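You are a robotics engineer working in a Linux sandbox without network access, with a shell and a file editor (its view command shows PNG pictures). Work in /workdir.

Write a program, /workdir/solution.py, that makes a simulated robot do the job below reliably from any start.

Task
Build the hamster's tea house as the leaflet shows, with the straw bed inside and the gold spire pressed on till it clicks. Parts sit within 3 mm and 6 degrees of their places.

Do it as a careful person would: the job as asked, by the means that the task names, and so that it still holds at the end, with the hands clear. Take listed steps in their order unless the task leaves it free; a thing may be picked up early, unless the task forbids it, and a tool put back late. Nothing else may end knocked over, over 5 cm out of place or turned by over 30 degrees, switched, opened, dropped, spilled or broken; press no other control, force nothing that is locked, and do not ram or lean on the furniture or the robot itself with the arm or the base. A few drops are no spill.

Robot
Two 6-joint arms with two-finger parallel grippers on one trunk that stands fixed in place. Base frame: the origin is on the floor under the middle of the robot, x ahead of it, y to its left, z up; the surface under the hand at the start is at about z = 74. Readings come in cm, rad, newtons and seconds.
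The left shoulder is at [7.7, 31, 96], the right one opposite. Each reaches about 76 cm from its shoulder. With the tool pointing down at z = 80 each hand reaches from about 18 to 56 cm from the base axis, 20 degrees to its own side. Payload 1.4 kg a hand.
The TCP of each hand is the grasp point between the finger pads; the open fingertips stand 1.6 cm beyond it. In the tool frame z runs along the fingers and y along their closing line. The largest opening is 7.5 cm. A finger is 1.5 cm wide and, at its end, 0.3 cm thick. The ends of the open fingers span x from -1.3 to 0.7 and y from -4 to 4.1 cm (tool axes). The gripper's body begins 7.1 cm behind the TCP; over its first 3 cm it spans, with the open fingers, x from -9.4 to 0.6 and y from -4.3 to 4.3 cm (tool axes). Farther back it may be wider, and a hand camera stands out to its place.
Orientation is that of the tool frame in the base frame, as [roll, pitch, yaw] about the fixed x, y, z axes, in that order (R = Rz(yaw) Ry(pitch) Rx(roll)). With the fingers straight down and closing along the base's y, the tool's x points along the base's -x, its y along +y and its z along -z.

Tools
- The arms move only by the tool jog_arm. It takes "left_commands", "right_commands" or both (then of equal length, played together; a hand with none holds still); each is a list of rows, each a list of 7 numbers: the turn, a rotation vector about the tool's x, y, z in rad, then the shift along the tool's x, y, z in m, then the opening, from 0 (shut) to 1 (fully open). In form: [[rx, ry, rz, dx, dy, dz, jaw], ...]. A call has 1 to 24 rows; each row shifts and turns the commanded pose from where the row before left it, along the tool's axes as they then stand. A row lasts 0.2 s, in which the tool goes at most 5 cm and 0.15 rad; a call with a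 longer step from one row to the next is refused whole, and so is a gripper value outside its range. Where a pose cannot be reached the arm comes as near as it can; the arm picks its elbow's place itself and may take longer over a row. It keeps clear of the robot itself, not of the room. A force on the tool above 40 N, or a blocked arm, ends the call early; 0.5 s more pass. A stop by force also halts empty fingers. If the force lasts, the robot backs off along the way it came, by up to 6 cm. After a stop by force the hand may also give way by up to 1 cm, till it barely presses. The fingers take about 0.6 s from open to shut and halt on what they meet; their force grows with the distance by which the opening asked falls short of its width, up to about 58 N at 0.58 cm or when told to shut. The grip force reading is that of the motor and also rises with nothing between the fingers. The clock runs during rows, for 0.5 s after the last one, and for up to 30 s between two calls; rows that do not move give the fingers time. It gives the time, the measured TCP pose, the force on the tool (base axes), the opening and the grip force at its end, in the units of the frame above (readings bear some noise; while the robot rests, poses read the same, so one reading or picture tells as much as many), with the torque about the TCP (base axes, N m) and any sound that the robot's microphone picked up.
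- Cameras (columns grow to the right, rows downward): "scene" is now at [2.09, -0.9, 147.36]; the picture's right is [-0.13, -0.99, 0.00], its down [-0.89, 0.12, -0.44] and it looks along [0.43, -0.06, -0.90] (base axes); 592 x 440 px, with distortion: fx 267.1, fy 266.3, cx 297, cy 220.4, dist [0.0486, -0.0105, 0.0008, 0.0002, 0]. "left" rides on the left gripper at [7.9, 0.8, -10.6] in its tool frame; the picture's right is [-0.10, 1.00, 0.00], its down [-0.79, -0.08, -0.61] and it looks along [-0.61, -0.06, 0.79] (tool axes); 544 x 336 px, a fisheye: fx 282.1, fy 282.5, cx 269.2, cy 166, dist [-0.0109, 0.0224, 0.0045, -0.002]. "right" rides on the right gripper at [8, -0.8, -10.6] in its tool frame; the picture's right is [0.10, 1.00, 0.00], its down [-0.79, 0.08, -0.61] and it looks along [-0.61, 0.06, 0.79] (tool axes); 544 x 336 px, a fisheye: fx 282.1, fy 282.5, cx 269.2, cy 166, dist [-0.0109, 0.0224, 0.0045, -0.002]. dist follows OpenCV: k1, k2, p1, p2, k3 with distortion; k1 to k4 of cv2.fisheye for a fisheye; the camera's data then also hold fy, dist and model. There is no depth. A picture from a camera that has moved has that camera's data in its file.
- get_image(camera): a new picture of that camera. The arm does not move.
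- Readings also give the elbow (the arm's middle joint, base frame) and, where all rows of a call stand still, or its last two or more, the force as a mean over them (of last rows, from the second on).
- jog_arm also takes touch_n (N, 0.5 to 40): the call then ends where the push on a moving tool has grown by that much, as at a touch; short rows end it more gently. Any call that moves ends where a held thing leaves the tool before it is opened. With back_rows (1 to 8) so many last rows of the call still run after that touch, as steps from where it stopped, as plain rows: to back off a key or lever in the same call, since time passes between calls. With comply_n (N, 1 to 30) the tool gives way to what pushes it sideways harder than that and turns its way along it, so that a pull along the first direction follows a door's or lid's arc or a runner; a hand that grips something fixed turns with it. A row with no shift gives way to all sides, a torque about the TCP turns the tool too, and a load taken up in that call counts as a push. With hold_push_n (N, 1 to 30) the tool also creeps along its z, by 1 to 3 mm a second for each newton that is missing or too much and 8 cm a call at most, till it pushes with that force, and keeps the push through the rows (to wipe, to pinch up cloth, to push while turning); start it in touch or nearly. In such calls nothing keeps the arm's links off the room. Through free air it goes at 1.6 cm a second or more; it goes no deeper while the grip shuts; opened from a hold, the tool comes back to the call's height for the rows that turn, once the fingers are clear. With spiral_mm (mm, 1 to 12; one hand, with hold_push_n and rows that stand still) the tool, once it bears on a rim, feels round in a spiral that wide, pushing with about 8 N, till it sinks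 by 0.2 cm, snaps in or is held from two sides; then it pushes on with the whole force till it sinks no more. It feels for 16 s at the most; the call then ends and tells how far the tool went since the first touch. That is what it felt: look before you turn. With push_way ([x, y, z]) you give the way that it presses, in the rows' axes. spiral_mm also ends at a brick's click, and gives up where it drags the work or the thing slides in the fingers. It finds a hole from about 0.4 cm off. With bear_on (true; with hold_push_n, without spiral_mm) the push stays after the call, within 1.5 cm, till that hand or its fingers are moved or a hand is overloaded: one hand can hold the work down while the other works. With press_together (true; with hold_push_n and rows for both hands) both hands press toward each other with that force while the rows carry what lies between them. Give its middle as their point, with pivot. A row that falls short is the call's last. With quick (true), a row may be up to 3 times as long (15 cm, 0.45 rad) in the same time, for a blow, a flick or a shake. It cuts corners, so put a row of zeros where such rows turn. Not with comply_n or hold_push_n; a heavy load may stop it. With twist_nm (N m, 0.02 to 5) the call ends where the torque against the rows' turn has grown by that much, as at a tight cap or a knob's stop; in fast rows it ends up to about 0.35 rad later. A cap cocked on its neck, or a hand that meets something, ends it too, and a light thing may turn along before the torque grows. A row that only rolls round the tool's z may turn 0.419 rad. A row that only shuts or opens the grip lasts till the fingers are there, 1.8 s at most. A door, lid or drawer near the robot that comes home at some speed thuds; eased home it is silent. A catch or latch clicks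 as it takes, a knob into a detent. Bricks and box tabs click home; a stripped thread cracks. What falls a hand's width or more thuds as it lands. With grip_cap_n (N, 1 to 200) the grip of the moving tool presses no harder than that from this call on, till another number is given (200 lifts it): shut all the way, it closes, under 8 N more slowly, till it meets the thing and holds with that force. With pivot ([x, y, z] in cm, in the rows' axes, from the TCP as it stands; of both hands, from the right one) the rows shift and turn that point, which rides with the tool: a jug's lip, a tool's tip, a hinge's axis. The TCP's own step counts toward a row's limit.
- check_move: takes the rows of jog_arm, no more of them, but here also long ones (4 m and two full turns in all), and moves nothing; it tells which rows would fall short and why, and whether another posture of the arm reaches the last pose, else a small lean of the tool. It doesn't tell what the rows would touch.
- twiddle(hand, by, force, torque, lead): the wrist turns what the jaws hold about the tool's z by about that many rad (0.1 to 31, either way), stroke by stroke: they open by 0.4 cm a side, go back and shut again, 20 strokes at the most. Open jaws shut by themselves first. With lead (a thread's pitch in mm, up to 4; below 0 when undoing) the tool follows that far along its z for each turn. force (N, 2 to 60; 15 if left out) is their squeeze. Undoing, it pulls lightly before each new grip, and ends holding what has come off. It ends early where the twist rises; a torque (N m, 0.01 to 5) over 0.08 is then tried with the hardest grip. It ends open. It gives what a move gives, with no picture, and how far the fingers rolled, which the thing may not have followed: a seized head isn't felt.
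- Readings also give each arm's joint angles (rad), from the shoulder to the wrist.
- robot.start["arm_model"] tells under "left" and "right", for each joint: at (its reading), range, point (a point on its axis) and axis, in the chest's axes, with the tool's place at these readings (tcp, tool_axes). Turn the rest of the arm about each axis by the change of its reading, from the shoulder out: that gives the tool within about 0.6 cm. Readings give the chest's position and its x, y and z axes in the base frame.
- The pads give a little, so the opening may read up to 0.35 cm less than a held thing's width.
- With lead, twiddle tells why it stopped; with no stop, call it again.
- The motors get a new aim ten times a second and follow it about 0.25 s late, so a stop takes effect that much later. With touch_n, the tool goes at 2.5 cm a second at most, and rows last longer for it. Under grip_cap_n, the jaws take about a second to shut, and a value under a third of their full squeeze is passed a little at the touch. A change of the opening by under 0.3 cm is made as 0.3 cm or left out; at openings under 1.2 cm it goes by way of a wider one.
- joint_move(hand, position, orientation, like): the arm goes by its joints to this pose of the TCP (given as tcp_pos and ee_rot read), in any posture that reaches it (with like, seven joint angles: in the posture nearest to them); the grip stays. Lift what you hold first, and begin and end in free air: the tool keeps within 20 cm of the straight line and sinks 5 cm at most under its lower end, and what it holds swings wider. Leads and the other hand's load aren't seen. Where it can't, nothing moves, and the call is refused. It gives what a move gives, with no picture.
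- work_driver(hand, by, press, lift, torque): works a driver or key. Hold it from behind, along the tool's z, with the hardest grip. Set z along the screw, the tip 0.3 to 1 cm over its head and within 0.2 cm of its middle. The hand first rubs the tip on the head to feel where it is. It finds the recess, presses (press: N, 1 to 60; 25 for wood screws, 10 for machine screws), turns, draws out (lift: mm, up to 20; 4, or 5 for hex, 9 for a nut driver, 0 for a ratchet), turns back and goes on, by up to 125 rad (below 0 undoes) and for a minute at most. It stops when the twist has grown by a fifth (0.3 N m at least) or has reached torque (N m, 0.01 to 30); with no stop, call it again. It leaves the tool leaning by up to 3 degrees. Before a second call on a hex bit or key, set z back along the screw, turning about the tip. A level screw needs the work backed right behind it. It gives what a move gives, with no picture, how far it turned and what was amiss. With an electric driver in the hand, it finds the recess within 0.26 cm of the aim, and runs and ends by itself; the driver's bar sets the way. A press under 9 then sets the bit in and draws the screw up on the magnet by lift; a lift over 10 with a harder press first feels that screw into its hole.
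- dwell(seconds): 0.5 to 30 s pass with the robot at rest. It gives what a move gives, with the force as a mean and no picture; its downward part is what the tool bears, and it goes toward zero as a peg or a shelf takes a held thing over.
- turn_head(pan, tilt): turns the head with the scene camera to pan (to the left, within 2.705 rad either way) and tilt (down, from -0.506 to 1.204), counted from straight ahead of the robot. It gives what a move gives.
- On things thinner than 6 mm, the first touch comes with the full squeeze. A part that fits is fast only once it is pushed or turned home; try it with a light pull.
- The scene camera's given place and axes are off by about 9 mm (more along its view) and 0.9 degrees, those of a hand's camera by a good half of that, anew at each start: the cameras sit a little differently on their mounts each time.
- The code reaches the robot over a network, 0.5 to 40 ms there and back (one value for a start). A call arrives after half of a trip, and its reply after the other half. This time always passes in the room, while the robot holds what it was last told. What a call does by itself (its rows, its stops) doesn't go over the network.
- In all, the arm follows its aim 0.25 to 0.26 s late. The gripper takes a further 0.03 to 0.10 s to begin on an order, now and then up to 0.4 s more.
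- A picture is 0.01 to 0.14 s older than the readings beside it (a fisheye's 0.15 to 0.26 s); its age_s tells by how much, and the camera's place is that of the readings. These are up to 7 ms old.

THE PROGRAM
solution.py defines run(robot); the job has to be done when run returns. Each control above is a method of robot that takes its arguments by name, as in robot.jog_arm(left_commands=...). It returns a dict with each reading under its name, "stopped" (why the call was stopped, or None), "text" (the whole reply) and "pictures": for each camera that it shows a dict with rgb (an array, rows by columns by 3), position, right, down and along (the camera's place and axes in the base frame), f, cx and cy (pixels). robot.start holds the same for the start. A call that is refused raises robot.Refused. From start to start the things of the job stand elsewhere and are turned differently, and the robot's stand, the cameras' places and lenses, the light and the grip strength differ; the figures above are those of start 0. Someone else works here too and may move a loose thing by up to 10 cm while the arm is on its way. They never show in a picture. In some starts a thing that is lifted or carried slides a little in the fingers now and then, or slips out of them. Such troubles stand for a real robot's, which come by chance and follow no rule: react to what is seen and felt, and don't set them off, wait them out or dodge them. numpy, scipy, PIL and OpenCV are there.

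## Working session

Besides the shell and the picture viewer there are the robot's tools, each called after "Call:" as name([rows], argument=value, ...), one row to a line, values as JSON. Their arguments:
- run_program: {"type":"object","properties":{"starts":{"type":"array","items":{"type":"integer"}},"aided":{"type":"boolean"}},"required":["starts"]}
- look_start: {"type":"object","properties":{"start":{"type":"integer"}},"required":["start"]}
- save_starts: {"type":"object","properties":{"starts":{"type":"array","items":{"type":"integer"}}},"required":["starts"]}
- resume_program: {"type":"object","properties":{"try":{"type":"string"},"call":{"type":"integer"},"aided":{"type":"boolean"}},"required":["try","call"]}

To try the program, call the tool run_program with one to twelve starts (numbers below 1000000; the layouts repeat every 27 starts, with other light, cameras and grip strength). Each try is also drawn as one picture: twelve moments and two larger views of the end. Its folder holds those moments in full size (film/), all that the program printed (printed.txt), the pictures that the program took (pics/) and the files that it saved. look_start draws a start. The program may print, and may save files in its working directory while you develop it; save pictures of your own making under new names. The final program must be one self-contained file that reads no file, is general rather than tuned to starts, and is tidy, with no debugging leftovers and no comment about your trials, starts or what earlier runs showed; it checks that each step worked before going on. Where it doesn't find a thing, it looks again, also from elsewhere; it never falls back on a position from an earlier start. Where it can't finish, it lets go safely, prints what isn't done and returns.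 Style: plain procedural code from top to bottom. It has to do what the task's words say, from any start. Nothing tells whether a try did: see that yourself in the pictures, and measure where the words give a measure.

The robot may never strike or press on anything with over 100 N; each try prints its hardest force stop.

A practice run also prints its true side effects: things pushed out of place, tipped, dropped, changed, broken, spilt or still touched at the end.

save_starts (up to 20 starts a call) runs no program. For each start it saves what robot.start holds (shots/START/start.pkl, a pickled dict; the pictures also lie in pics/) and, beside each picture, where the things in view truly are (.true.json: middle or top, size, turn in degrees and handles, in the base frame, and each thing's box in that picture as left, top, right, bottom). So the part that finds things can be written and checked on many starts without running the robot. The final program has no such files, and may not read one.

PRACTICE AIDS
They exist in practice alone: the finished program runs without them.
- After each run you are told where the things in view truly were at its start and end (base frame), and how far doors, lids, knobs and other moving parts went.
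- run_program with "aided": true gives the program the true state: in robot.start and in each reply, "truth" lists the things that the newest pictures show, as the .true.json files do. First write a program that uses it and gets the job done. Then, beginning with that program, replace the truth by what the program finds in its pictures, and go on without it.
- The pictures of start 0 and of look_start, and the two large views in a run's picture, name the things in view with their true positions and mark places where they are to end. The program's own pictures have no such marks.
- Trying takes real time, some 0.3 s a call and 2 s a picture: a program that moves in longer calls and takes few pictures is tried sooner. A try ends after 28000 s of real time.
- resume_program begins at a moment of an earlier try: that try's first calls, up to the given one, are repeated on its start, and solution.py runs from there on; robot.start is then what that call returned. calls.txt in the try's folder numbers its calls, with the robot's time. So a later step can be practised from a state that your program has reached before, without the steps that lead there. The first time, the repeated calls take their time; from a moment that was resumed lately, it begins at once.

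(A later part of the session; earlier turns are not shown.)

```bash
cd /workdir && cat src/p5_plan.py
```

```text
# ---------------------------------------------------------------- keeping clear

def balls(arm, q):
    """Middles and radii of balls that cover the arm and its camera; the last four cover the hand."""
    shoulder, elbow, pitch_joint, yaw_joint, t, wrist, R = links(q + bending(q, arm['fault']))
    middles = [*np.linspace(shoulder, elbow, 4), *np.linspace(elbow, pitch_joint, 5)[1:], yaw_joint,
               yaw_joint + 6.5 * wrist[:, 0], t + R @ (arm['eye']['t'] + [0.7, 0, -0.9]), t + R @ [3.5, 0, -12.3],
               *(t + np.array([[-4.4, 0, -12], [-4, 0, -6.5], [-1.5, 0, -3], [0, 0, 0]]) @ R.T)]
    radii = [4.5] * 8 + [4, 4, 2, 1.5, 4, 7, 5, 4]
    return np.array(middles) + arm['foot'] + arm['fault'][6:9], np.array(radii)


def hand_points(arm, q, opening):
    """Balls on the hand (of no size) and round the arm: middles, radii and the berth that each should be given."""
    finger = FINGER_SKIN + opening / 2 * Y
    points = np.vstack([finger, finger * [1, -1, 1], PALM_SKIN])
    R, t = tool_pose(arm, q)
    middles, radii = (values[4:-4] for values in balls(arm, q))
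    return (np.vstack([points @ R.T + t, middles]), np.r_[np.zeros(len(points)), radii],
            np.r_[np.clip(0.22 - 0.07 * points[:, 2], 0, 0.7), np.full(len(radii), 0.7)])


def clearance(points, radii, things):
    """How far each ball stays from the things, up to 3 cm."""
    gaps = np.full(len(points), 3.0)
    for thing in things:
        (R, t), model = world(thing), thing['model']
        local = R.T @ points.T - (t @ R)[:, None]
        near = np.maximum(model['lo'].min(0)[:, None] - local, local - model['hi'].max(0)[:, None]).max(0) < radii + gaps
        if near.any():
            gaps[near] = np.minimum(gaps[near], outside(model, local.T[near]) - radii[near])
    return gaps


def arms_apart(arm, q, other_q=None):
    (a, ra), (b, rb) = balls(arm, q), balls(other(arm), other(arm)['q'] if other_q is None else other_q)
    return (cdist(a, b) - ra[:, None] - rb).min()


def obstacles(*but):
    return [thing for thing in S['things'] + S['room'] if not any(thing is b for b in but)]


def trunk(arm, q):
    """The robot's own body where the arm believes it to be, at these joint readings."""
    R, t = forward(q)
    return node(*chain(tool_pose(arm, q), undo((R, t + arm['foot']))), TRUNK)


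def room_at(arm, q, opening, things):
    """The clearance of the hand, and of what it holds, from these things."""
    points, radii, berth = hand_points(arm, q, opening)
    radii = radii + berth
    if arm['held'] is not None:
        R, t = chain(tool_pose(arm, q), (arm['held']['R'], arm['held']['t']))
        load = arm['held']['kind']['skin'] @ R.T + t
        points, radii = np.vstack([points, load]), np.r_[radii, np.zeros(len(load))]
    return min(clearance(points, radii, things).min(), 2 + clearance(points, radii, [trunk(arm, q)]).min() * 2)


def paced(path, speed):
    """Spreads rows over a path of joint readings, `speed` cm to a row and slower at both ends."""
    path = np.array(path)
    poses = [forward(q) for q in path]
    lengths = [max(np.linalg.norm(b[1] - a[1]), 30 * np.linalg.norm(rotv(b[0] @ a[0].T)), 1e-6) for a, b in zip(poses, poses[1:])]
    along = np.r_[0, np.cumsum(lengths)]
    marks = [along[-1]]
    while marks[-1] > 0:
        marks.append(marks[-1] - min(speed, 0.5 * len(marks), 0.7 + 0.6 * marks[-1]))
    return [np.array([np.interp(mark, along, column) for column in path.T]) for mark in marks[-2::-1]]


def straight(arm, start, end):
    """Joint readings along the straight line between two poses of the tool."""
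    turn = rotv(end[0] @ start[0].T)
    count = int(np.linalg.norm(end[1] - start[1])) + 2
    return [joints_for(arm, (rotm(turn * k) @ start[0], start[1] + (end[1] - start[1]) * k))[0] for k in np.linspace(0, 1, count)]


def glide(arm, goal, speed):
    if joints_for(arm, goal)[1] < 0:
        raise Trouble('the %s arm is too short' % arm['name'])
    if not follow(arm, paced(straight(arm, world(arm['tool']), goal), speed)):
        raise Trouble('the arm was stopped')


def raised(arm, pose, height):
    """Joint readings from a pose up to a height. Where the arm is too short for that, the tool leans outward."""
    path, lean = [], 0.0
    out = unit((pose[1] - arm['foot'] - arm['fault'][6:9]) * [1, 1, 0])
    for z in np.linspace(pose[1][2], max(height, pose[1][2]), int(max(height - pose[1][2], 0) / 1.5) + 2):
        while True:
            q, spare = joints_for(arm, (rotm(np.cross(out, Z) * lean) @ pose[0], np.r_[pose[1][:2], z]))
            if spare > 0.6 or lean > 0.7 or not path:
                break
            lean += 0.04
        path.append(np.clip(q, Q_LOW + 0.03, Q_HIGH - 0.03))
    return path


def rise(arm, height, speed):
    pose = world(arm['tool'])
    if not follow(arm, paced(raised(arm, pose, pose[1][2] + height), speed)):
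        raise Trouble('the arm was stopped')


def route(arm, goal):
    """A path to the goal: up, across at the least height that clears everything well, and down. None if there is none."""
    start, things = world(arm['tool']), obstacles(arm['held'])
    near = np.linalg.norm(goal[1][:2] - start[1][:2]) < 4 and degrees_between(goal[0][:, 0], start[0][:, 0]) < 20
    things += [] if near else [node(model=LOW_AIR)]
    best, lowest = (-9, None), min(start[1][2], goal[1][2])
    for height in np.arange(lowest, 38, 2.0):
        up, down = raised(arm, start, height), raised(arm, goal, height)[::-1]
        across = list(np.linspace(up[-1], down[0], int(np.abs(down[0] - up[-1]).max() / 0.05) + 2))
        room = 2.0
        for q in across[::-1]:
            room = min(room, room_at(arm, q, max(arm['gap'], 7.5 * arm['jaw']), things))
            if room <= best[0]:
                break
        if room > best[0]:
            best = room, up + across + down
        if room >= 2:
            break
    return best[1] if best[0] > 0.7 else None


LOW_AIR = shape([(box(-22, 22, -55, 50, -2, 3.5), ANY)])  # loose parts may lie anywhere in here


def parked(arm):
    return DOWN, arm['foot'] + arm['fault'][6:9] + [20, 15 * arm['side'], 3]


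def crosses(arm, path):
    """Whether a path comes too near to the other arm."""
    return min(arms_apart(arm, q) for q in path) < min(4, arms_apart(arm, arm['q']) - 0.5)


def travel(arm, goal):
    """Takes the tool to a pose in free air; the other arm makes way if it has to."""
    for _ in range(3):
        path = route(arm, goal)
        if path is None:
            park(arm)
            path = route(arm, goal)
        if path is not None and other(arm)['held'] is None and crosses(arm, path):
            park(other(arm))
        if path is None:
            raise Trouble('there is no free way for the %s hand' % arm['name'])
        if follow(arm, paced(path, 3.5)):
            return anchor(arm)
    arm['barred'].append(goal[1])
    raise Trouble('the %s arm was stopped on its way' % arm['name'])


def park(arm):
    if np.linalg.norm(arm['tool']['t'] - parked(arm)[1]) > 3:
        path = route(arm, parked(arm))
        if path is None or not follow(arm, paced(path, 3.5)):
            raise Trouble('the %s arm cannot withdraw' % arm['name'])


# ---------------------------------------------------------------- choosing grips and viewpoints

HOVER = 2.0  # how high a part is held over the mouth of its seat while the cameras look
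FOLDED = 2.28  # with the elbow bent farther than this, the hand may meet its own arm


def strain(arm, poses, height):
    """How awkward it is for the arm to work at these poses of the tool and at a height over them."""
    q, spare = joints_for(arm, poses)
    spare = np.minimum(spare, joints_for(arm, lifted(poses, height))[1] + 0.35)
    lean = np.degrees(np.arccos(np.clip(-poses[0][..., 2, 2], -1, 1)))
    cost = (np.maximum(lean - 15, 0) / 25) ** 2 + np.maximum(3 - spare, 0) ** 2 / 3 + np.maximum(poses[0][..., 2, 0], -0.2)
    cost += q ** 2 @ [0, 0, 0, 0, 0.1, 0.05] + 20 * np.maximum(q[..., 2] - FOLDED, 0)
    return np.where((spare > 0.9) & (lean < 78), cost, np.inf)


def finger_room(arm, pose, part, width, around):
    """How cramped it is for the hand to come straight down on a part and shut, and the opening that is best for that."""
    path = [joints_for(arm, lifted(pose, height))[0] for height in (0, 1.5, 3, 5)]
    best = np.inf, None
    for slack in (2.2, 1.2, 0.8) + (0.45,) * (part['model'] is SPIRE['model']):
        room, opening = 2.5, min(width + slack, 7.5)
        for q, gap in [(path[0], width + 0.4)] + [(q, opening) for q in path]:
            points, radii, berth = hand_points(arm, q, gap)
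            room = min(room, (clearance(points, radii, around) / berth).min(), 3 * room_at(arm, q, gap, []) - 5)
            if room < 0.45 or clearance(points, radii, [part]).min() < 0.1:
                if gap < opening:
                    return best
                break
        else:
            best = min(best, (0.7 * (2.2 - slack) + 2.5 - room + 6 * max(1 - room, 0), opening))
            if room > 2:
                break
    return best


def scraping(arm, sort, poses, body):
    """A quick test of many holds: no end of cost where the camera or the palm would meet the mat, the table or the robot."""
    corners = np.array([arm['eye']['t'] + [0.7, 0, -0.9], (-9.3, -2.6, -4.5), (-9.3, 2.6, -4.5)]) - (FINGER_END - sort['bites'][-1]) * Z
    points, radii = poses[1][:, None] + corners @ poses[0].transpose(0, 2, 1), np.array([2.3, 0.23, 0.23])
    floor = TABLE_TOP * ((np.abs(points[..., :2]) - MAT).max(2) > radii)
    free = (points[..., 2] - floor > radii).all(1) & (outside(TRUNK, (points[:, 0] - body['t']) @ body['R']) > 2)
    return np.where(free, 0, np.inf)


def grip_options(part, seats):
    """Each way (cost, arm, number of the hold, seat) to hold the part such that an arm reaches it and one of the seats."""
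    sort, options = part['kind'], []
    turns, points, _, dislikes = sort['holds']
    poses = chain(world(part), (turns, points))
    for arm in part.get('arms', free_arms()):
        body = trunk(arm, arm['q'])
        first = strain(arm, poses, 4) + scraping(arm, sort, poses, body) + dislikes
        for failed, R in part['failures']:
            first += 2 * (failed is arm) * ((poses[0] * R).sum((1, 2)) > 2.8)
        numbers = np.flatnonzero(first < np.inf)
        for seat in seats if len(numbers) else ():
            poses_there = chain(seat, (turns[numbers], points[numbers]))
            costs = first[numbers] + strain(arm, poses_there, seat[2] + HOVER) + scraping(arm, sort, poses_there, body) + 0.8 * seat[3]
            if sort is SPIRE and seat[2]:
                costs[poses_there[0][:, 2, 2] > -0.76] = np.inf  # too oblique for pressing
            options += [(costs[k], arm, numbers[k], seat) for k in np.flatnonzero(costs < np.inf)]
    return sorted(options, key=lambda option: option[0])


def least_cost(part, seats):
    return min((option[0] for option in grip_options(part, seats)), default=np.inf)


def plan_grip(part, seats, worst, known):
    """The best grip with room for the fingers at both ends: `hold` is the tool's pose in the part's frame.
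    The room that has been worked out for holds of the part as it lies is kept in `known`."""
    sort, best, around = part['kind'], None, obstacles(part, part.get('for'))
    for cost, arm, number, seat in grip_options(part, seats)[:1500]:
        if cost >= worst:
            break
        R, point, width, _ = (column[number] for column in sort['holds'])
        for bite in sort['bites']:
            hold, key = (R, point - (FINGER_END - bite) * R[:, 2]), (arm['name'], number, bite)
            if key not in known:
                known[key] = finger_room(arm, chain(world(part), hold), part, width, around)
            total = cost + known[key][0] + 1.5 * (1 - bite / sort['bites'][0])
            if total < worst:
                total += 0.6 * finger_room(arm, chain(seat, hold), node(*seat[:2], sort['model']), width, around)[0]
            if total < worst:
                worst = total
                best = dict(arm=arm, hold=hold, point=point, width=width, opening=known[key][1], seat=seat, cost=total)
    return best


def seats_at(sort, pose, depth, drop=0.0):
    """A seat is a pose to let the part go in, how deep it has gone in by then, and how far it has yet to slide down.
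    These are all that look alike."""
    return [(pose[0] @ rz(2 * np.pi * k / sort['turns']), pose[1] + drop * Z, depth - drop, drop) for k in range(sort['turns'])]


def any_grip(part, worst=np.inf):
    """The best grip on a part as it lies, wherever it is to go."""
    return plan_grip(part, seats_at(part['kind'], world(part), 0)[:1], worst, {})


def pointing_down(closing):
    return np.array([np.cross(closing, -Z), closing, -Z]).T


def bearings(part):
    """How the fingertips can bear on a part to draw it clear: their place, their opening, the tool's turns and the way to go.
    They go astride a spire that lies too near an edge, and behind a bed that leans over the mat's."""
    R, t = world(part)
    found = []
    if part['kind'] is SPIRE and R[2, 2] < 0.5:
        body, across = SPIRE['skin'] @ R.T + t, unit(np.cross(R[:, 2], Z))
        ways = [way for way in (across, -across) if t[2] < 0 or (np.abs(t + 4 * way)[:2] < MAT).all()] or [across]
        way = max(ways, key=lambda way: clearance(body + way + 2 * Z, 2 + 0 * body[:, 0], obstacles(part)).sum())
        turns = [rotm(lean * across) @ pointing_down(side * across) for side in SIGNS for lean in (0, -0.2, 0.2)]
        for opening in (1.1, 0.7):
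            height = body[:, 2].min() + 0.65 + np.sqrt(0.75 ** 2 - (opening / 2) ** 2)
            found.append((np.r_[(t + 0.65 * R[:, 2])[:2], height], opening, turns, way))
    if part['kind'] is BED and R[2, 2] < 0.98:
        uphill = unit(R[:, 2] * [-1, -1, 0])
        turns = [ry(lean) @ pointing_down(rz(k * np.pi / 12)[0]) for k in range(24) for lean in np.arange(0, 0.6, 0.05)]
        sides = [2.2 * s * R[:, 0] for s in SIGNS] + [2.8 * s * R[:, 1] for s in SIGNS]
        for aside, side in [(aside, side) for aside in (-0.5, 0, 0.6) for side in sides]:  # pushed low down, it turns uphill
            inward = unit(side * [-1, -1, 0])
            for run_up in (1.7, 2.0) if inward @ uphill > 0.45 else ():
                tips = t + 0.3 * R[:, 2] + side - run_up * inward + aside * unit(uphill - (inward @ uphill) * inward)
                found.append((tips, 0.4, turns, inward * (run_up - 0.8 + 1.4 / (inward @ uphill)) + (0.3 - tips[2]) * Z))
    return found


def drawn(pose, way):
    """The tool's pose when its fingertips have gone this way, by a swing under the palm."""
    R = rotm(np.cross(way, Z) / 10) @ pose[0]
    return R, pose[1] + way + FINGER_END * (pose[0] - R)[:, 2]


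def plan_draw(part):
    """The easiest of the bearings that leaves the hand room all the way, or None."""
    def fits(arm, path, things):
        least = 0.5 if part['kind'] is BED else 2 if opening > 1 else 0.1
        return all((clearance(points, radii, things) / berth).min() > least and room_at(arm, q, opening, []) > 2
                   for q in path for points, radii, berth in [hand_points(arm, q, opening)])

    for tips, opening, turns, way in bearings(part):
        options = [(strain(arm, (R, tips), 4) + 100 * (1 + R[2, 2]), arm, (R, tips - FINGER_END * R[:, 2]))
                   for arm in free_arms() for R in turns]
        for cost, arm, pose in sorted((option for option in options if option[0] < np.inf), key=lambda option: option[0]):
            if (fits(arm, straight(arm, pose, lifted(pose, 4)), obstacles() if part['kind'] is BED else obstacles(part))
                    and fits(arm, straight(arm, pose, drawn(pose, way)), obstacles(part))):
                return dict(arm=arm, hold=chain(undo(world(part)), pose), opening=opening, way=way, cost=cost, seat=world(part))
    return None


def on_mat(sort, R, spot):
    """The pose of a part that is turned so and touches the mat, with its middle over a spot."""
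    t = spot - R @ sort['middle']
    return R, t - (sort['model']['points'] @ R[2] + t[2]).min() * Z


def remoteness(spot):
    """How far a spot lies from the handiest places on the mat, in front and to both sides of the house."""
    return abs(abs(spot[1]) - 14) + 0.5 * abs(spot[0] + 6)


def stations(part):
    """Where a part can be set down to be gripped anew: the pose that it then has, and the seats that lead to it."""
    sort, found = part['kind'], []
    others = [thing for thing in S['things'] if thing is not part and thing['parent'] is None]
    for R, t in sort['holders']:
        if clearance(sort['skin'] + t, 0 * sort['skin'][:, 0], others[2:]).min() > 0.3:
            found.append(((R, t), seats_at(sort, (R, t), 1.0)))
    if found and world(part)[0][2, 2] > 0.9:
        return found
    under, disc = ground(np.zeros(3), 42, others), lathe(*[(r, 0) for r in np.linspace(0.3, sort['radius'] + 0.7, 8)], n=32)
    spots = [np.array([x, y, 0.0]) for x in np.arange(-12, 13, 4) for y in np.arange(-36, 37, 4)]
    spots = [spot for spot in spots if np.abs(under(np.clip(spot + disc, -42, 42))).max() < 0.1]
    for number, spot in enumerate(sorted(spots, key=remoteness)):
        for face, turns in sort['rests'][:1 if sort['holders'] else 2]:
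            for yaw in np.arange(0, 2 * np.pi / turns - 0.01, np.pi / 4) if face is UPRIGHT or number < 8 or number % 4 == 0 else ():
                pose = on_mat(sort, rz(yaw) @ face, spot)
                seats = seats_at(sort, pose, 0)
                for tilt in [s * tilt for s in SIGNS for tilt in sort['rocks']] if face is UPRIGHT else ():
                    seats += [(*on_mat(sort, seat[0] @ rotm(tilt), spot), 0, 0) for seat in seats[:sort['turns']]]
                found.append((pose, seats))
    return found


def plan_move(part, seats, stops, places):
    """The first grip of the easiest way to one of the seats, with so many stops at most to grip the part anew.
    The stations are kept in `places`, each with the least that it can cost to go on from there with no stop."""
    known = {}
    best = plan_grip(part, seats, np.inf, known) if stops == 0 else plan_move(part, seats, stops - 1, places)
    if stops == 0 or (not any_grip(part) if best is None else best['cost'] < 6 or stops > 1):
        return best
    for pose, leading in [] if places else stations(part):
        there = dict(part, R=pose[0], t=pose[1], failures=[], **{'for': part})
        if np.abs(difference(pose, world(part))).max() > 0.3:
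            places.append((there, leading, least_cost(there, seats)))
    ways = [(least_cost(part, leading) + (stops > 1 or onward) + 0.1 * remoteness(there['t']), there, leading)
            for there, leading, onward in places if (onward == np.inf) == (stops > 1)]
    for least, there, leading in sorted(ways, key=lambda way: way[0])[:40]:
        worst = np.inf if best is None else best['cost'] - 3
        first = plan_grip(part, leading, worst, known) if least < worst else None
        second = first and plan_move(there, seats, stops - 1, places)
        if second and first['cost'] + second['cost'] + 0.1 * remoteness(there['t']) < worst:
            best = dict(first, cost=first['cost'] + second['cost'] + 0.1 * remoteness(there['t']) + 3)
            if stops > 1:
                break
    return best


def looking_at(arm, point, distance, heading, slope):
    """The tool's pose in which its camera sees a point, just clear of the fingertips, from this direction."""
    sight = unit(arm['eye']['R'] @ [0, -0.27, 1])
    R = rz(heading) @ ry(slope - np.arctan2(sight[2], -sight[0])) @ DOWN
    return R, point - R @ (arm['eye']['t'] + distance * sight)


def viewpoint(arm, points, things, distances, slopes, across=None, other_q=None):
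    """A pose from which the hand's camera sees the points well, if need be from across another line of sight."""
    middle, here, options = points.mean(0), world(arm['tool']), []
    for heading in np.radians(np.arange(-135, 136, 15)):
        for slope in np.radians(slopes):
            for distance in distances:
                pose = looking_at(arm, middle, distance, heading, slope)
                q, spare = joints_for(arm, pose)
                if spare > 1.5 and q[2] < FOLDED and (other_q is None or min(arms_apart(arm, q, o) for o in other_q) > 6):
                    cost = 0.02 * distance + 0.05 * q[5] ** 2 + 0.003 * np.linalg.norm(pose[1] - here[1])
                    cost += 0.3 * abs(slope - np.radians(slopes[0]))
                    cost += sum(np.linalg.norm(pose[1] - barred) < 8 for barred in arm['barred'])
                    cost += 0 if across is None else np.cos(heading - np.arctan2(across[1], across[0])) ** 2
                    options.append((cost, pose, q))
    best, least = None, np.inf
    for cost, pose, q in sorted(options, key=lambda option: option[0]):
        if cost >= least:
            break
        eye = pose[1] + pose[0] @ arm['eye']['t']
        distance = np.linalg.norm(points - eye, axis=1)
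        cost += 1.5 * np.mean(cast(things, eye, (points - eye) / distance[:, None])[0] < distance - 0.5)
        if cost < least and room_at(arm, q, 7.5, obstacles() + [node(model=LOW_AIR)]) > 2.2:
            path = [] if other_q is None else route(arm, pose)
            if other_q is None or path is not None and not crosses(arm, path):
                best, least = pose, cost
    return best
```

```bash
cd /workdir && cat src/p6_see.py
```

```text
# ---------------------------------------------------------------- looking

MAT_COLOUR = np.array([82, 105, 85.0])


def make_view(picture, camera, parent):
    """A picture on a camera's node, scaled so that the lit mat has its usual colour."""
    rgb = picture['rgb'].astype(np.float32)
    soft = cv2.GaussianBlur(rgb, (0, 0), 1.5)[::2, ::2].reshape(-1, 3)
    warm, blue = np.log((soft[:, [0, 2]] + 8) / (soft[:, [1]] + 8)).T
    mat = soft[(warm < -0.1) & (np.abs(blue + 0.2) < 0.25) & (soft[:, 1] > 28)]
    if len(mat) > 600:
        S['gain'][camera] = MAT_COLOUR / np.median(mat[mat[:, 1] >= np.median(mat[:, 1])], axis=0)
    rgb *= S['gain'].get(camera, 1)
    lens, maps = {key: picture.get(key) for key in ('f', 'fy', 'cx', 'cy', 'dist', 'model')}, colour_maps(rgb)
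    if S['parts']['spire'][0]['parent'] is not None:  # the spire mirrors the fingers that hold it
        maps[GOLD] = np.maximum(maps[GOLD], maps[HAND])
    return dict(node(parent=parent), lens=lens, rgb=rgb, maps=maps)


def take_view(camera, parent):
    return make_view(S['robot'].get_image(camera=camera)['pictures'][camera], camera, parent)


def sights():
    """All that can be seen or can hide something."""
    return S['things'] + S['room'][:1] + [piece for arm in S['arms'] for piece in arm['fingers'] + arm['body']]


def landmarks():
    return [thing for thing in S['things'] if thing['fixed']]


def share_met(lines, things, wanted):
    """The share of these things' outlines that lay on edges of the pictures."""
    if lines is None:
        return 0.0
    numbers = [k for k, thing in enumerate(things) if any(thing is w for w in wanted)]
    mine = np.isin(lines['number'], numbers) & lines['clear']
    return lines['met'][mine].sum() / (mine.sum() + 3)


def calibrate(arm, views):
    """Finds how the camera sits on its hand, from the fingers' outlines. Tells how well they fit."""
    eye, pieces = arm['eye'], arm['fingers'] + arm['body']
    R, t, best = eye['R'], eye['t'], (-1, None)
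    for offset in [(0, 0, 0)] + [(x, y, z) for x, y in ((0, 0), (0, 0.6), (0, -0.6), (0.6, 0), (-0.6, 0)) for z in (0.9, -0.9)]:
        eye['R'], eye['t'] = R, t + R @ offset
        loosen(eye, leeway(0.45, 0.6), eye['t'])
        lines = fit([(view, pieces, arm['fingers']) for view in views], [eye], 24)
        share = share_met(lines, pieces, pieces)
        log('mount', arm['name'], offset, share, eye['t'] - t, rotv(eye['R'] @ R.T) * 57)  #D
        if share > best[0]:
            best = share, dict(eye)
        if share > 0.78:
            break
    eye.update(best[1])
    snap(views, lines, 'mount')  #D
    return best[0]


def fit_widening(mover, views, wanted, spread, pivot, reach, spacing, widths=(1, 1.6, 2.5, 4), keen=False):
    """Moves a thing, or a camera's carrier, till the wanted things fit the pictures, searching wider while they fit poorly."""
    things, start, best = sights(), (mover['R'], mover['t']), (-1, None)
    for wider in widths:
        mover['R'], mover['t'] = start
        loosen(mover, wider * spread, pivot)
        share = share_met(fit([(view, things, wanted) for view in views], [mover], min(int(wider * reach), 70), spacing), things, wanted)
        log('    widen', len(wanted), wider, reach, share, mover['step'])  #D
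        if share > best[0] + (0.04 if keen else 0.07):
            best = share, dict(mover)
        if share > (0.97 if keen else 0.6):
            break
    mover.update(best[1])
    return best[0]


def find_board(picture):
    """The board's pose in the robot's frame, from a picture of the scene camera, whose node is put in place too."""
    camera = S['scene']
    camera['R'], camera['t'] = read = camera_pose(picture)
    view = make_view(picture, 'scene', camera)
    flat = np.stack(np.meshgrid(np.arange(0, 100, 0.5), np.arange(-90, 90, 0.5), [MAT_HEIGHT]), -1)[:, :, 0]
    most = 0
    for yaw in np.radians(np.arange(-20, 21, 2)):
        pixels = project(view, flat @ rz(yaw).T)
        green = lookup(view['maps'][GREEN], pixels) * inside(view, pixels)
        green = cv2.GaussianBlur(cv2.blur(green, (int(4 * MAT[0]), int(4 * MAT[1]))), (0, 0), 2)
        if green.max() > most:
            most, board = green.max(), (rz(yaw), rz(yaw) @ flat.reshape(-1, 3)[green.argmax()])
    if most < 0.2:
        return None
    camera['R'], camera['t'] = chain(undo(board), read)
    share = fit_widening(camera, [view], landmarks(), leeway(1.2, 1.2), np.zeros(3), 8, 5)
    log('board', most, share, show(board))  #D
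    R, t = chain(read, undo(world(camera)))
    sight = t - read[1]
    return (rz(rotv(R)[2]), t + sight * (MAT_HEIGHT - t[2]) / sight[2]) if share > 0.35 else None


def scene_view():
    view = take_view('scene', S['scene'])
    fit([(view, sights(), landmarks())], [loosen(S['scene'], leeway(0.1, 0.1), np.zeros(3))], 4)
    return view


def find_leaflet(view):
    """Notes the space to keep out of behind the mat: the leaflet's if that shows, else all where it might stand."""
    leaflet = node(t=(19.5, 0, TABLE_TOP), model=LEAFLET)
    things = sights() + [leaflet]
    lines = fit([(view, things, [leaflet])], [loosen(leaflet, leeway((3, 5, 0.01), (0.1, 0.1, 8)), leaflet['t'])], 40, 3)
    log('leaflet', share_met(lines, things, [leaflet]), show(world(leaflet)))  #D
    if share_met(lines, things, [leaflet]) > 0.35:
        S['room'].append(node(*world(leaflet), leaflet_space(22.5)))
        S['backdrop'].append(leaflet)
    else:
        S['room'].append(node(t=(15.5, 0, TABLE_TOP), model=leaflet_space(36)))


def hand_view(arm):
    """A picture from a hand at rest, with the hand fitted to the landmarks."""
    view = take_view(arm['name'], arm['eye'])
    spread = np.linalg.cholesky(uncertainty(arm)[2])
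    blur = view['lens']['f'] * (np.linalg.norm(spread[:3]) / 25 + np.linalg.norm(spread[3:]))
    view['share'] = fit_widening(arm['tool'], [view], landmarks(), spread, arm['tool']['t'], np.clip(1.5 * blur, 8, 50), 5)
    return view


def look(arms, part=None, spread=None, pivot=None, reach=12):
    """Finds where these hands truly are, and fits a part within its spread. Gives the views and how well the part fits."""
    rest(arms[0], 3)
    views, things, share = [hand_view(arm) for arm in arms], sights(), 0.0
    free, wanted = [arm['tool'] for arm in arms], [mark for mark in landmarks() if mark is not part]
    if part is not None:
        keen = part['parent'] is not None and part['kind']['colour'] == WOOD  # a wall that has slid along still fits in part
        for _ in range(1 + keen):
            fit_widening(part, views, [part], spread, pivot, reach, 3, (1, 2.5), keen)
        free, wanted = free + [part], wanted + [part]
    lines = fit([(view, things, wanted) for view in views], free, 4, 3.5)
    snap(views, lines)  #D
    if part is not None:
        share = share_met(lines, things, [part])
    log('look', [(a['name'], round(v['share'], 2), difference(world(a['tool']), tool_pose(a, a['q'])) * [1, 1, 1, 57, 57, 57]) for a, v in zip(arms, views)])  #D
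    if part is not None: log('  part', part['kind']['name'], share, part['prior'][3] @ part['step'] * [1, 1, 1, 57, 57, 57], show(world(part)))  #D
    for arm, view in zip(arms, views):
        if view['share'] > 0.3:
            learn(arm)
    return views, share


# ---------------------------------------------------------------- finding loose parts

def middle_of(part):
    R, t = world(part)
    return t + R @ part['kind']['middle']


def ground(centre, radius, things):
    """A function that gives the height of the surface under points near the centre."""
    steps = np.arange(-radius, radius + 0.2, 0.2)
    eye = np.r_[centre[:2], 600]
    rays = np.stack(np.meshgrid(steps, steps, [-600], indexing='ij'), -1).reshape(-1, 3)
    rays /= np.linalg.norm(rays, axis=1)[:, None]
    heights = np.maximum(600 + cast(things, eye, rays)[0] * rays[:, 2], TABLE_TOP).reshape(len(steps), -1)
    return lambda points: heights[tuple(np.clip(np.round((points[:, :2] - centre[:2] + radius) / 0.2), 0, len(steps) - 1).astype(int).T)]


def stray_colour(view, sort, things):
    """A map of the pixels in the part's own colour that no known thing accounts for."""
    own = view['maps'][sort['colour']]
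    pixels = np.stack(np.meshgrid(np.arange(0, own.shape[1], 2), np.arange(0, own.shape[0], 2)), -1)
    colour = cast(things + S['backdrop'], world(view)[1], rays_of(view, pixels.reshape(-1, 2)))[1].reshape(pixels.shape[:2])
    alike = np.isin(colour, [sort['colour'], HAND, WHITE] + [STRAW] * (sort is SPIRE))
    if sort['colour'] == WOOD:  # it stands out against the mat alone
        alike = colour != GREEN
    known = cv2.dilate(alike.astype(np.uint8), np.ones((3, 3), np.uint8))
    return own * (1 - cv2.resize(known, own.shape[::-1], interpolation=cv2.INTER_NEAREST))


def likely_places(view, sort, stray, count):
    """Places on the table where the stray colour gathers in a patch of the part's size."""
    flat = np.stack(np.meshgrid(np.arange(-21, 24, 0.25), np.arange(-56, 52, 0.25), [0.5 * sort['middle'][2]]), -1)[:, :, 0]
    pixels = project(view, flat)
    plan = lookup(stray, pixels) * inside(view, pixels, 0)
    size = sort['radius'] / 0.25
    patch = cv2.GaussianBlur(plan, (0, 0), 0.4 * size) - 0.7 * cv2.GaussianBlur(plan, (0, 0), size)
    places = []
    while len(places) < count and patch.max() > 0.04:
        places.append(flat.reshape(-1, 3)[patch.argmax()])
        patch[np.linalg.norm(flat - places[-1], axis=2) < 1.2 * sort['radius']] = 0
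    return places


def patch_of(view, sort, stray, place, things):
    """A grid of pixels round a place, with their rays, their colours and how far known things let them see."""
    eye = world(view)[1]
    half = 1.5 * sort['radius'] * view['lens']['f'] / np.linalg.norm(place - eye)
    pixels = project(view, place) + np.stack(np.meshgrid(*[np.linspace(-half, half, 30)] * 2), -1)
    rays, seen = rays_of(view, pixels.reshape(-1, 2)), inside(view, pixels, 0).ravel()
    return dict(eye=eye, rays=rays[seen], far=cast(things, eye, rays[seen])[0], stray=lookup(stray, pixels).ravel()[seen],
                maps=np.array([lookup(one, pixels).ravel()[seen] for one in view['maps']]))


def overlap(patch, part):
    """How well the part's colours cover those of a patch (0 to 1), and the shift that would centre them."""
    far, colour, _, _ = cast([part], patch['eye'], patch['rays'])
    shown = far < patch['far'] + 0.3
    tinted = np.flatnonzero(shown & (colour != ANY))
    own = shown & (colour == part['kind']['colour'])
    if not own.any() or patch['stray'].sum() < 1:
        return 0.0, np.zeros(3)
    rays = np.array([patch['stray'] @ patch['rays'], patch['rays'][own].sum(0)])
    ends = rays * (middle_of(part) - patch['eye'])[2] / rays[:, 2:]
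    return patch['maps'][colour[tinted], tinted].sum() / (len(tinted) + patch['stray'][~own].sum()), ends[0] - ends[1]


def lay(part, R, middle, under, downhill):
    """Lays a part, turned so, on the surface under its middle; over a step it leans till it lies lowest."""
    sort, lowest = part['kind'], np.inf
    for lean in np.arange(0, 0.75 if downhill.any() else 0.01, 0.07):
        leaned = rotm(np.cross(Z, downhill) * lean) @ R
        points = (sort['sole'] - sort['middle']) @ leaned.T + middle
        rise = (under(points) - points[:, 2]).max()
        if rise < lowest - 0.03:
            lowest, part['R'], part['t'] = rise, leaned, middle - leaned @ sort['middle'] + rise * Z


def resting_spread(part, shift, turn):
    """A part that lies level can only slide and swivel; one that leans over a step is less sure."""
    up = Z @ world(part)[0]
    level = min(abs(degrees_between(up, Z) - degrees_between(Z @ face, Z)) for face, _ in part['kind']['rests']) < 2.5
    return leeway((shift, shift, 0.04 if level else 0.2), (0.7, 0.7, turn) if level else (4, 4, turn))


def guesses(patch, part, place, things):
    """The best matching ways for the part to rest near a place. A spire may lie close beside a step as well as over it."""
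    sort, best = part['kind'], []
    under = ground(place, 2 * sort['radius'] + 1, things)
    ring = lathe((0.8 * sort['radius'], 0))
    heights = under(place + ring)
    surfaces = [(under, -unit(heights @ ring) * (np.linalg.norm(heights @ ring) > sort['radius']))]
    if sort is SPIRE and np.ptp(heights) > 0.5:
        surfaces += [(lambda points, z=z: z, np.zeros(3)) for z in (TABLE_TOP, 0) if np.abs(heights - z).min() < 0.1]
    for surface, downhill in surfaces:
        for face, turns in sort['rests']:
            found = []
            for yaw in np.arange(0, 2 * np.pi / turns - 0.01, np.pi / 12):
                middle = place
                for _ in range(3):
                    lay(part, rz(yaw) @ face, middle, surface, downhill)
                    match, shift = overlap(patch, part)
                    found.append((match, part['R'], part['t']))
                    middle = middle + shift * min(1, 0.5 * sort['radius'] / (np.linalg.norm(shift) + 1e-6))
                found[-3:] = [max(found[-3:], key=lambda guess: guess[0])]
            best += sorted(found, key=lambda guess: -guess[0])[:max(4 // len(sort['rests']), 2)]
    return sorted(best, key=lambda guess: -guess[0])


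def find_in(view, part, earlier):
    """Looks for a part all over a picture and leaves it at the best match, or as it was if that is nearly as good.
    Its outline has to fit the earlier views too, if a little to the side. Tells how good the match is (0 to 1)."""
    sort, things = part['kind'], [thing for thing in sights() if thing is not part]
    solid = [thing for thing in S['things'] if thing is not part and thing['parent'] is None]
    stray, before = stray_colour(view, sort, things), dict(part)
    best, earlier = (0.0, part['R'], part['t']), [loosen(one, leeway(0.5, 0.1), one['t']) for one in earlier]
    for place in likely_places(view, sort, stray, 3):
        patch = patch_of(view, sort, stray, place, things)
        tries = [(overlap(patch, before)[0], *world(before))] + guesses(patch, part, place, solid)
        for number, (first, part['R'], part['t']) in enumerate(tries):
            if first > 0.2 and first > 0.6 * best[0]:
                loosen(part, resting_spread(part, 0.5, 8), middle_of(part))
                for one in earlier:
                    set_step(one, np.zeros(6))
                reach = int(np.clip(view['lens']['f'] / np.linalg.norm(place - patch['eye']), 6, 16))
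                lines = fit([(one, things + [part], [part]) for one in (view, *earlier)], [part, *earlier], reach, 2.5)
                merit = (overlap(patch, part)[0] + share_met(lines, things + [part], [part])) / 2
                merit += 0.05 * (number == 0 and not earlier)
                log('    guess', sort['name'], place, first, merit, show(world(part)))  #D
                if merit > best[0]:
                    best = merit, part['R'], part['t']
    merit, part['R'], part['t'] = best
    if sort is STOREY:  # its ends look alike: the top is where it was before, or else where toppling off the mat takes it
        outward = unit(part['t'] - np.clip(part['t'], (4 - MAT[0], 4 - MAT[1], -9), (MAT[0] - 4, MAT[1] - 4, 9)))
        if part['R'][:, 2] @ (before['R'][:, 2] + 0.5 * outward) < 0:
            part['R'], part['t'] = chain(world(part), (DOWN, 2 * sort['middle']))
    log('find', sort['name'], merit, show(world(part)))  #D
    return merit
```

```bash
cd /workdir && cat src/p7_pick.py
```

```text
# ---------------------------------------------------------------- picking up

FULL_GRIP = 200  # the cap that leaves the fingers all their force, as pressing needs


def spot(view, part, least=0.4, earlier=()):
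    """Takes a part's place from a picture, if it shows there."""
    before = part['R'], part['t']
    if find_in(view, part, earlier) > least:
        part['fixed'], part['lost'] = False, False
        return True
    part['R'], part['t'] = before
    return False


def eye_on(part, point, slopes, across=None):
    """Brings a free hand to where its camera sees a point. Gives the arm, or None if there is no such place."""
    for arm in sorted(free_arms(), key=lambda arm: -arm['side'] * point[1]):
        pose = viewpoint(arm, point + lathe((2, 0.5), n=6), obstacles(part), (24, 28, 33), slopes, across)
        if pose is not None and route(arm, pose) is not None:
            travel(arm, pose)
            set_jaws(arm, 7.5)
            return arm
    return None


def view_of(part, point, slopes=(75, 60, 45), across=None):
    """A view of a point of the table, or None. It keeps its place when the hand moves on."""
    arm = eye_on(part, point, slopes, across)
    if arm is None:
        return None
    view = look([arm])[0][0]
    attach(view, None)
    return view


def glance(part, point, again=True):
    """Looks for a part near a point; one that shows only at the picture's side gets a second look."""
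    view = view_of(part, point)
    if view is None or not spot(view, part, 0.6 if part['kind']['colour'] == WOOD else 0.45):
        return False
    return not again or np.linalg.norm(middle_of(part) - point) < 7 or glance(part, middle_of(part), False)


def size_up(part):
    """Looks at a lying spire from its side and from above: one line of sight does not tell whether its tip is down."""
    views = [view_of(part, middle_of(part), slopes, part['R'][:, 2]) for slopes in ((25, 35, 45), (85, 75, 65))]
    return None not in views and spot(views[1], part, 0.45, views[:1])


def locate(part):
    """Finds a part anew: the head's camera gives a hint, and the hands' cameras search the table from there."""
    for arm in S['arms']:
        park(arm)
    hint = middle_of(part)
    if spot(scene_view(), part, 0.15) and glance(part, middle_of(part)):
        return
    points = [np.array([x, y, 0.0]) for x in (-12, 11) for y in (-42, -26, -9, 9, 26, 42)]
    for point in [hint * [1, 1, 0]] + sorted(points, key=lambda point: np.linalg.norm(point - hint)):
        if glance(part, point):
            return
    part['lost'] = True
    raise Trouble('the %s is nowhere to be seen' % part['kind']['name'])


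def hidden(view, part):
    """Whether other things keep most of a part from a camera."""
    return len(outline(view, sights(), [part])['point']) < 0.25 * len(outline(view, [part], [part])['point'])


def recheck(arm, part, thorough):
    """Looks at a part from the hand over it, and all round it if it is not quite there. Tells whether its place is known."""
    if part['fixed']:
        views, share = look([arm], part, leeway((0.08, 0.15, 0.03), (1, 3, 2)), part['t'] + 0.5 * Z)
        return share > 0.3 or spot(views[0], part)
    views, share = look([arm], part, resting_spread(part, 0.3, 4), middle_of(part))
    if share > 0.5 and not thorough or hidden(views[0], part):
        return not thorough
    return spot(views[0], part) or share > 0.35


def nearest_turn(part, hold, pose):
    """Renames the part's like sides so that the hold comes nearest to a pose of the tool. Gives the hold's pose."""
    turns = part['kind']['turns']
    part['R'] = max((part['R'] @ rz(2 * np.pi * k / turns) for k in range(turns)), key=lambda R: np.trace(R @ hold[0] @ pose[0].T))
    return chain(world(part), hold)


def lift_neighbour(part, seats):
    """Where a part in its holder is in the way of a loose part, one hand holds it aside. Gives the other hand's grip."""
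    waiting, ways = [thing for thing in S['things'][2:] if thing['fixed'] and not thing['built']], []
    for neighbour in waiting if not part['fixed'] and len(free_arms()) == 2 else ():
        home = neighbour['t']
        if np.linalg.norm(home - part['t']) < 14:
            neighbour['t'] = home - 50 * Z
            plan, neighbour['t'] = plan_move(part, seats, 1, []), home
            if plan is not None and any_grip(dict(neighbour, arms=[other(plan['arm'])], **{'for': neighbour})):
                ways.append((plan, neighbour))
    if not ways:
        return None
    plan, neighbour = min(ways, key=lambda way: way[0]['cost'])
    neighbour.update(arms=[other(plan['arm'])], holder=seats_at(neighbour['kind'], world(neighbour), 1.0))
    try:
        park(pick(neighbour, neighbour['holder']))
    finally:
        del neighbour['arms']
    return plan


def approach(part, seats):
    """Brings a hand close over the part and looks, till the part lies as the grip was planned for."""
    for attempt in range(6):
        if part['lost'] or not (attempt or part['fixed'] or any_grip(part)):
            locate(part)
        thorough = not size_up(part) if part['kind'] is SPIRE and part['R'][2, 2] < 0.9 else attempt == 0
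        plan = plan_move(part, seats, 2, []) or plan_draw(part) or lift_neighbour(part, seats)
        if plan is None:
            part['lost'] = not part['fixed']
            raise Trouble('there is no way to grip the ' + part['kind']['name'])
        arm, planned = plan['arm'], chain(world(part), plan['hold'])
        log('plan', arm['name'], plan['cost'], 'open', plan['opening'], 'lean', degrees_between(planned[0][:, 2], -Z), show(planned), 'to', show(plan['seat']), plan['seat'][2:])  #D
        part['failures'].append((arm, planned[0]))
        set_jaws(arm, plan['opening'])
        travel(arm, lifted(planned, 4))
        for close in (False, True):
            part['lost'] = not recheck(arm, part, thorough and not close)
            pose = nearest_turn(part, plan['hold'], planned)
            moved = difference(pose, planned, FINGER_END * Z)
            if part['lost'] or np.linalg.norm(moved[:3]) > 0.7 or np.linalg.norm(moved[3:]) > 0.15:
                break
            if close:
                return plan
            glide(arm, lifted(pose, 1.8), 1.0)
        if attempt == 0 or not part['lost']:
            part['failures'].pop()
    raise Trouble('the %s does not lie still' % part['kind']['name'])


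def grasp(part, plan):
    """Goes down on the part and shuts the fingers, which square it up between them."""
    arm, goal = plan['arm'], chain(world(part), plan['hold'])
    trim(arm, lifted(goal, 1.5), FINGER_END * Z, (0.15, 0.5, 2, 2))
    glide(arm, lifted(goal, 0.4), 0.7)
    trim(arm, goal, FINGER_END * Z, (0.1, 0.1, 1.5, 1.5))
    log('grasp miss', difference(goal, world(arm['tool']), FINGER_END * Z))  #D
    arm['width'] = plan['width']
    set_jaws(arm, 0, grip_cap_n=20 if part['kind'] is BED else FULL_GRIP if part['kind'] is SPIRE and plan['seat'][2] else 35)
    log('gap', arm['gap'], 'force', S['reply'][arm['name'] + '_grip_force'])  #D
    if not holding(arm):
        raise Trouble('the fingers have missed the ' + part['kind']['name'])
    part['from'] = (*world(part), part['fixed'])
    attach(part, arm['tool'])
    point = part['R'] @ plan['point'] + part['t']
    part['R'] = rotm(np.cross(part['R'] @ plan['hold'][0][:, 1], Y)) @ part['R']
    part['t'] = point * [1, 0, 1] - part['R'] @ plan['point']
    arm['held'], arm['bound'], part['fixed'] = part, plan['seat'], False


def expect_level(part):
    """A part that is left on the mat at a slight tilt will settle upright."""
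    up = part['R'][:, 2]
    if up[2] > 0.75:
        level = rotm(unit(np.cross(up, Z)) * np.radians(degrees_between(up, Z))) @ part['R']
        part['R'], part['t'] = on_mat(part['kind'], level, middle_of(part) * [1, 1, 0])


def draw_out(part, plan):
    """Sets the fingertips to a part and draws it a little way."""
    arm, pose, tips = plan['arm'], chain(world(part), plan['hold']), FINGER_END * Z
    trim(arm, lifted(pose, 1.2), tips, (0.07, 0.2, 2, 2))
    trim(arm, lifted(pose, 0.7), tips, (0.1, 0.1, 2, 2))
    trim(arm, lifted(pose, 0.3), tips, (0.07, 0.07, 2, 2))
    trim(arm, pose, tips, (0.12, 0.05, 3, 3), 5)
    log('astride', difference(pose, world(arm['tool']), tips), S['reply'][arm['name'] + '_contact_force'])  #D
    S['robot'].get_image(camera=arm['name'])  #D
    for share in np.linspace(0, 1, 7)[1:] ** 1.5:
        trim(arm, drawn(pose, share * plan['way']), tips, (0.08 + 0.15 * share, 0.08, 3, 3), 4)
        log('drawn', difference(pose, world(arm['tool']), tips), S['reply'][arm['name'] + '_contact_force'])  #D
        S['robot'].get_image(camera=arm['name'])  #D
    rest(arm)
    rise(arm, 4, 0.5)
    part['t'], part['failures'] = part['t'] + 0.7 * plan['way'], []
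    expect_level(part)
    part['lost'] = not recheck(arm, part, True)


def pick(part, seats):
    """Takes a part up. Gives the arm, which is bound for one of the seats or for a place on the way."""
    for _ in range(4):
        plan = approach(part, seats)
        if 'way' not in plan:
            grasp(part, plan)
            rise(plan['arm'], 3.5, 0.5)
            return plan['arm']
        draw_out(part, plan)
    raise Trouble('the %s cannot be drawn clear' % part['kind']['name'])
```

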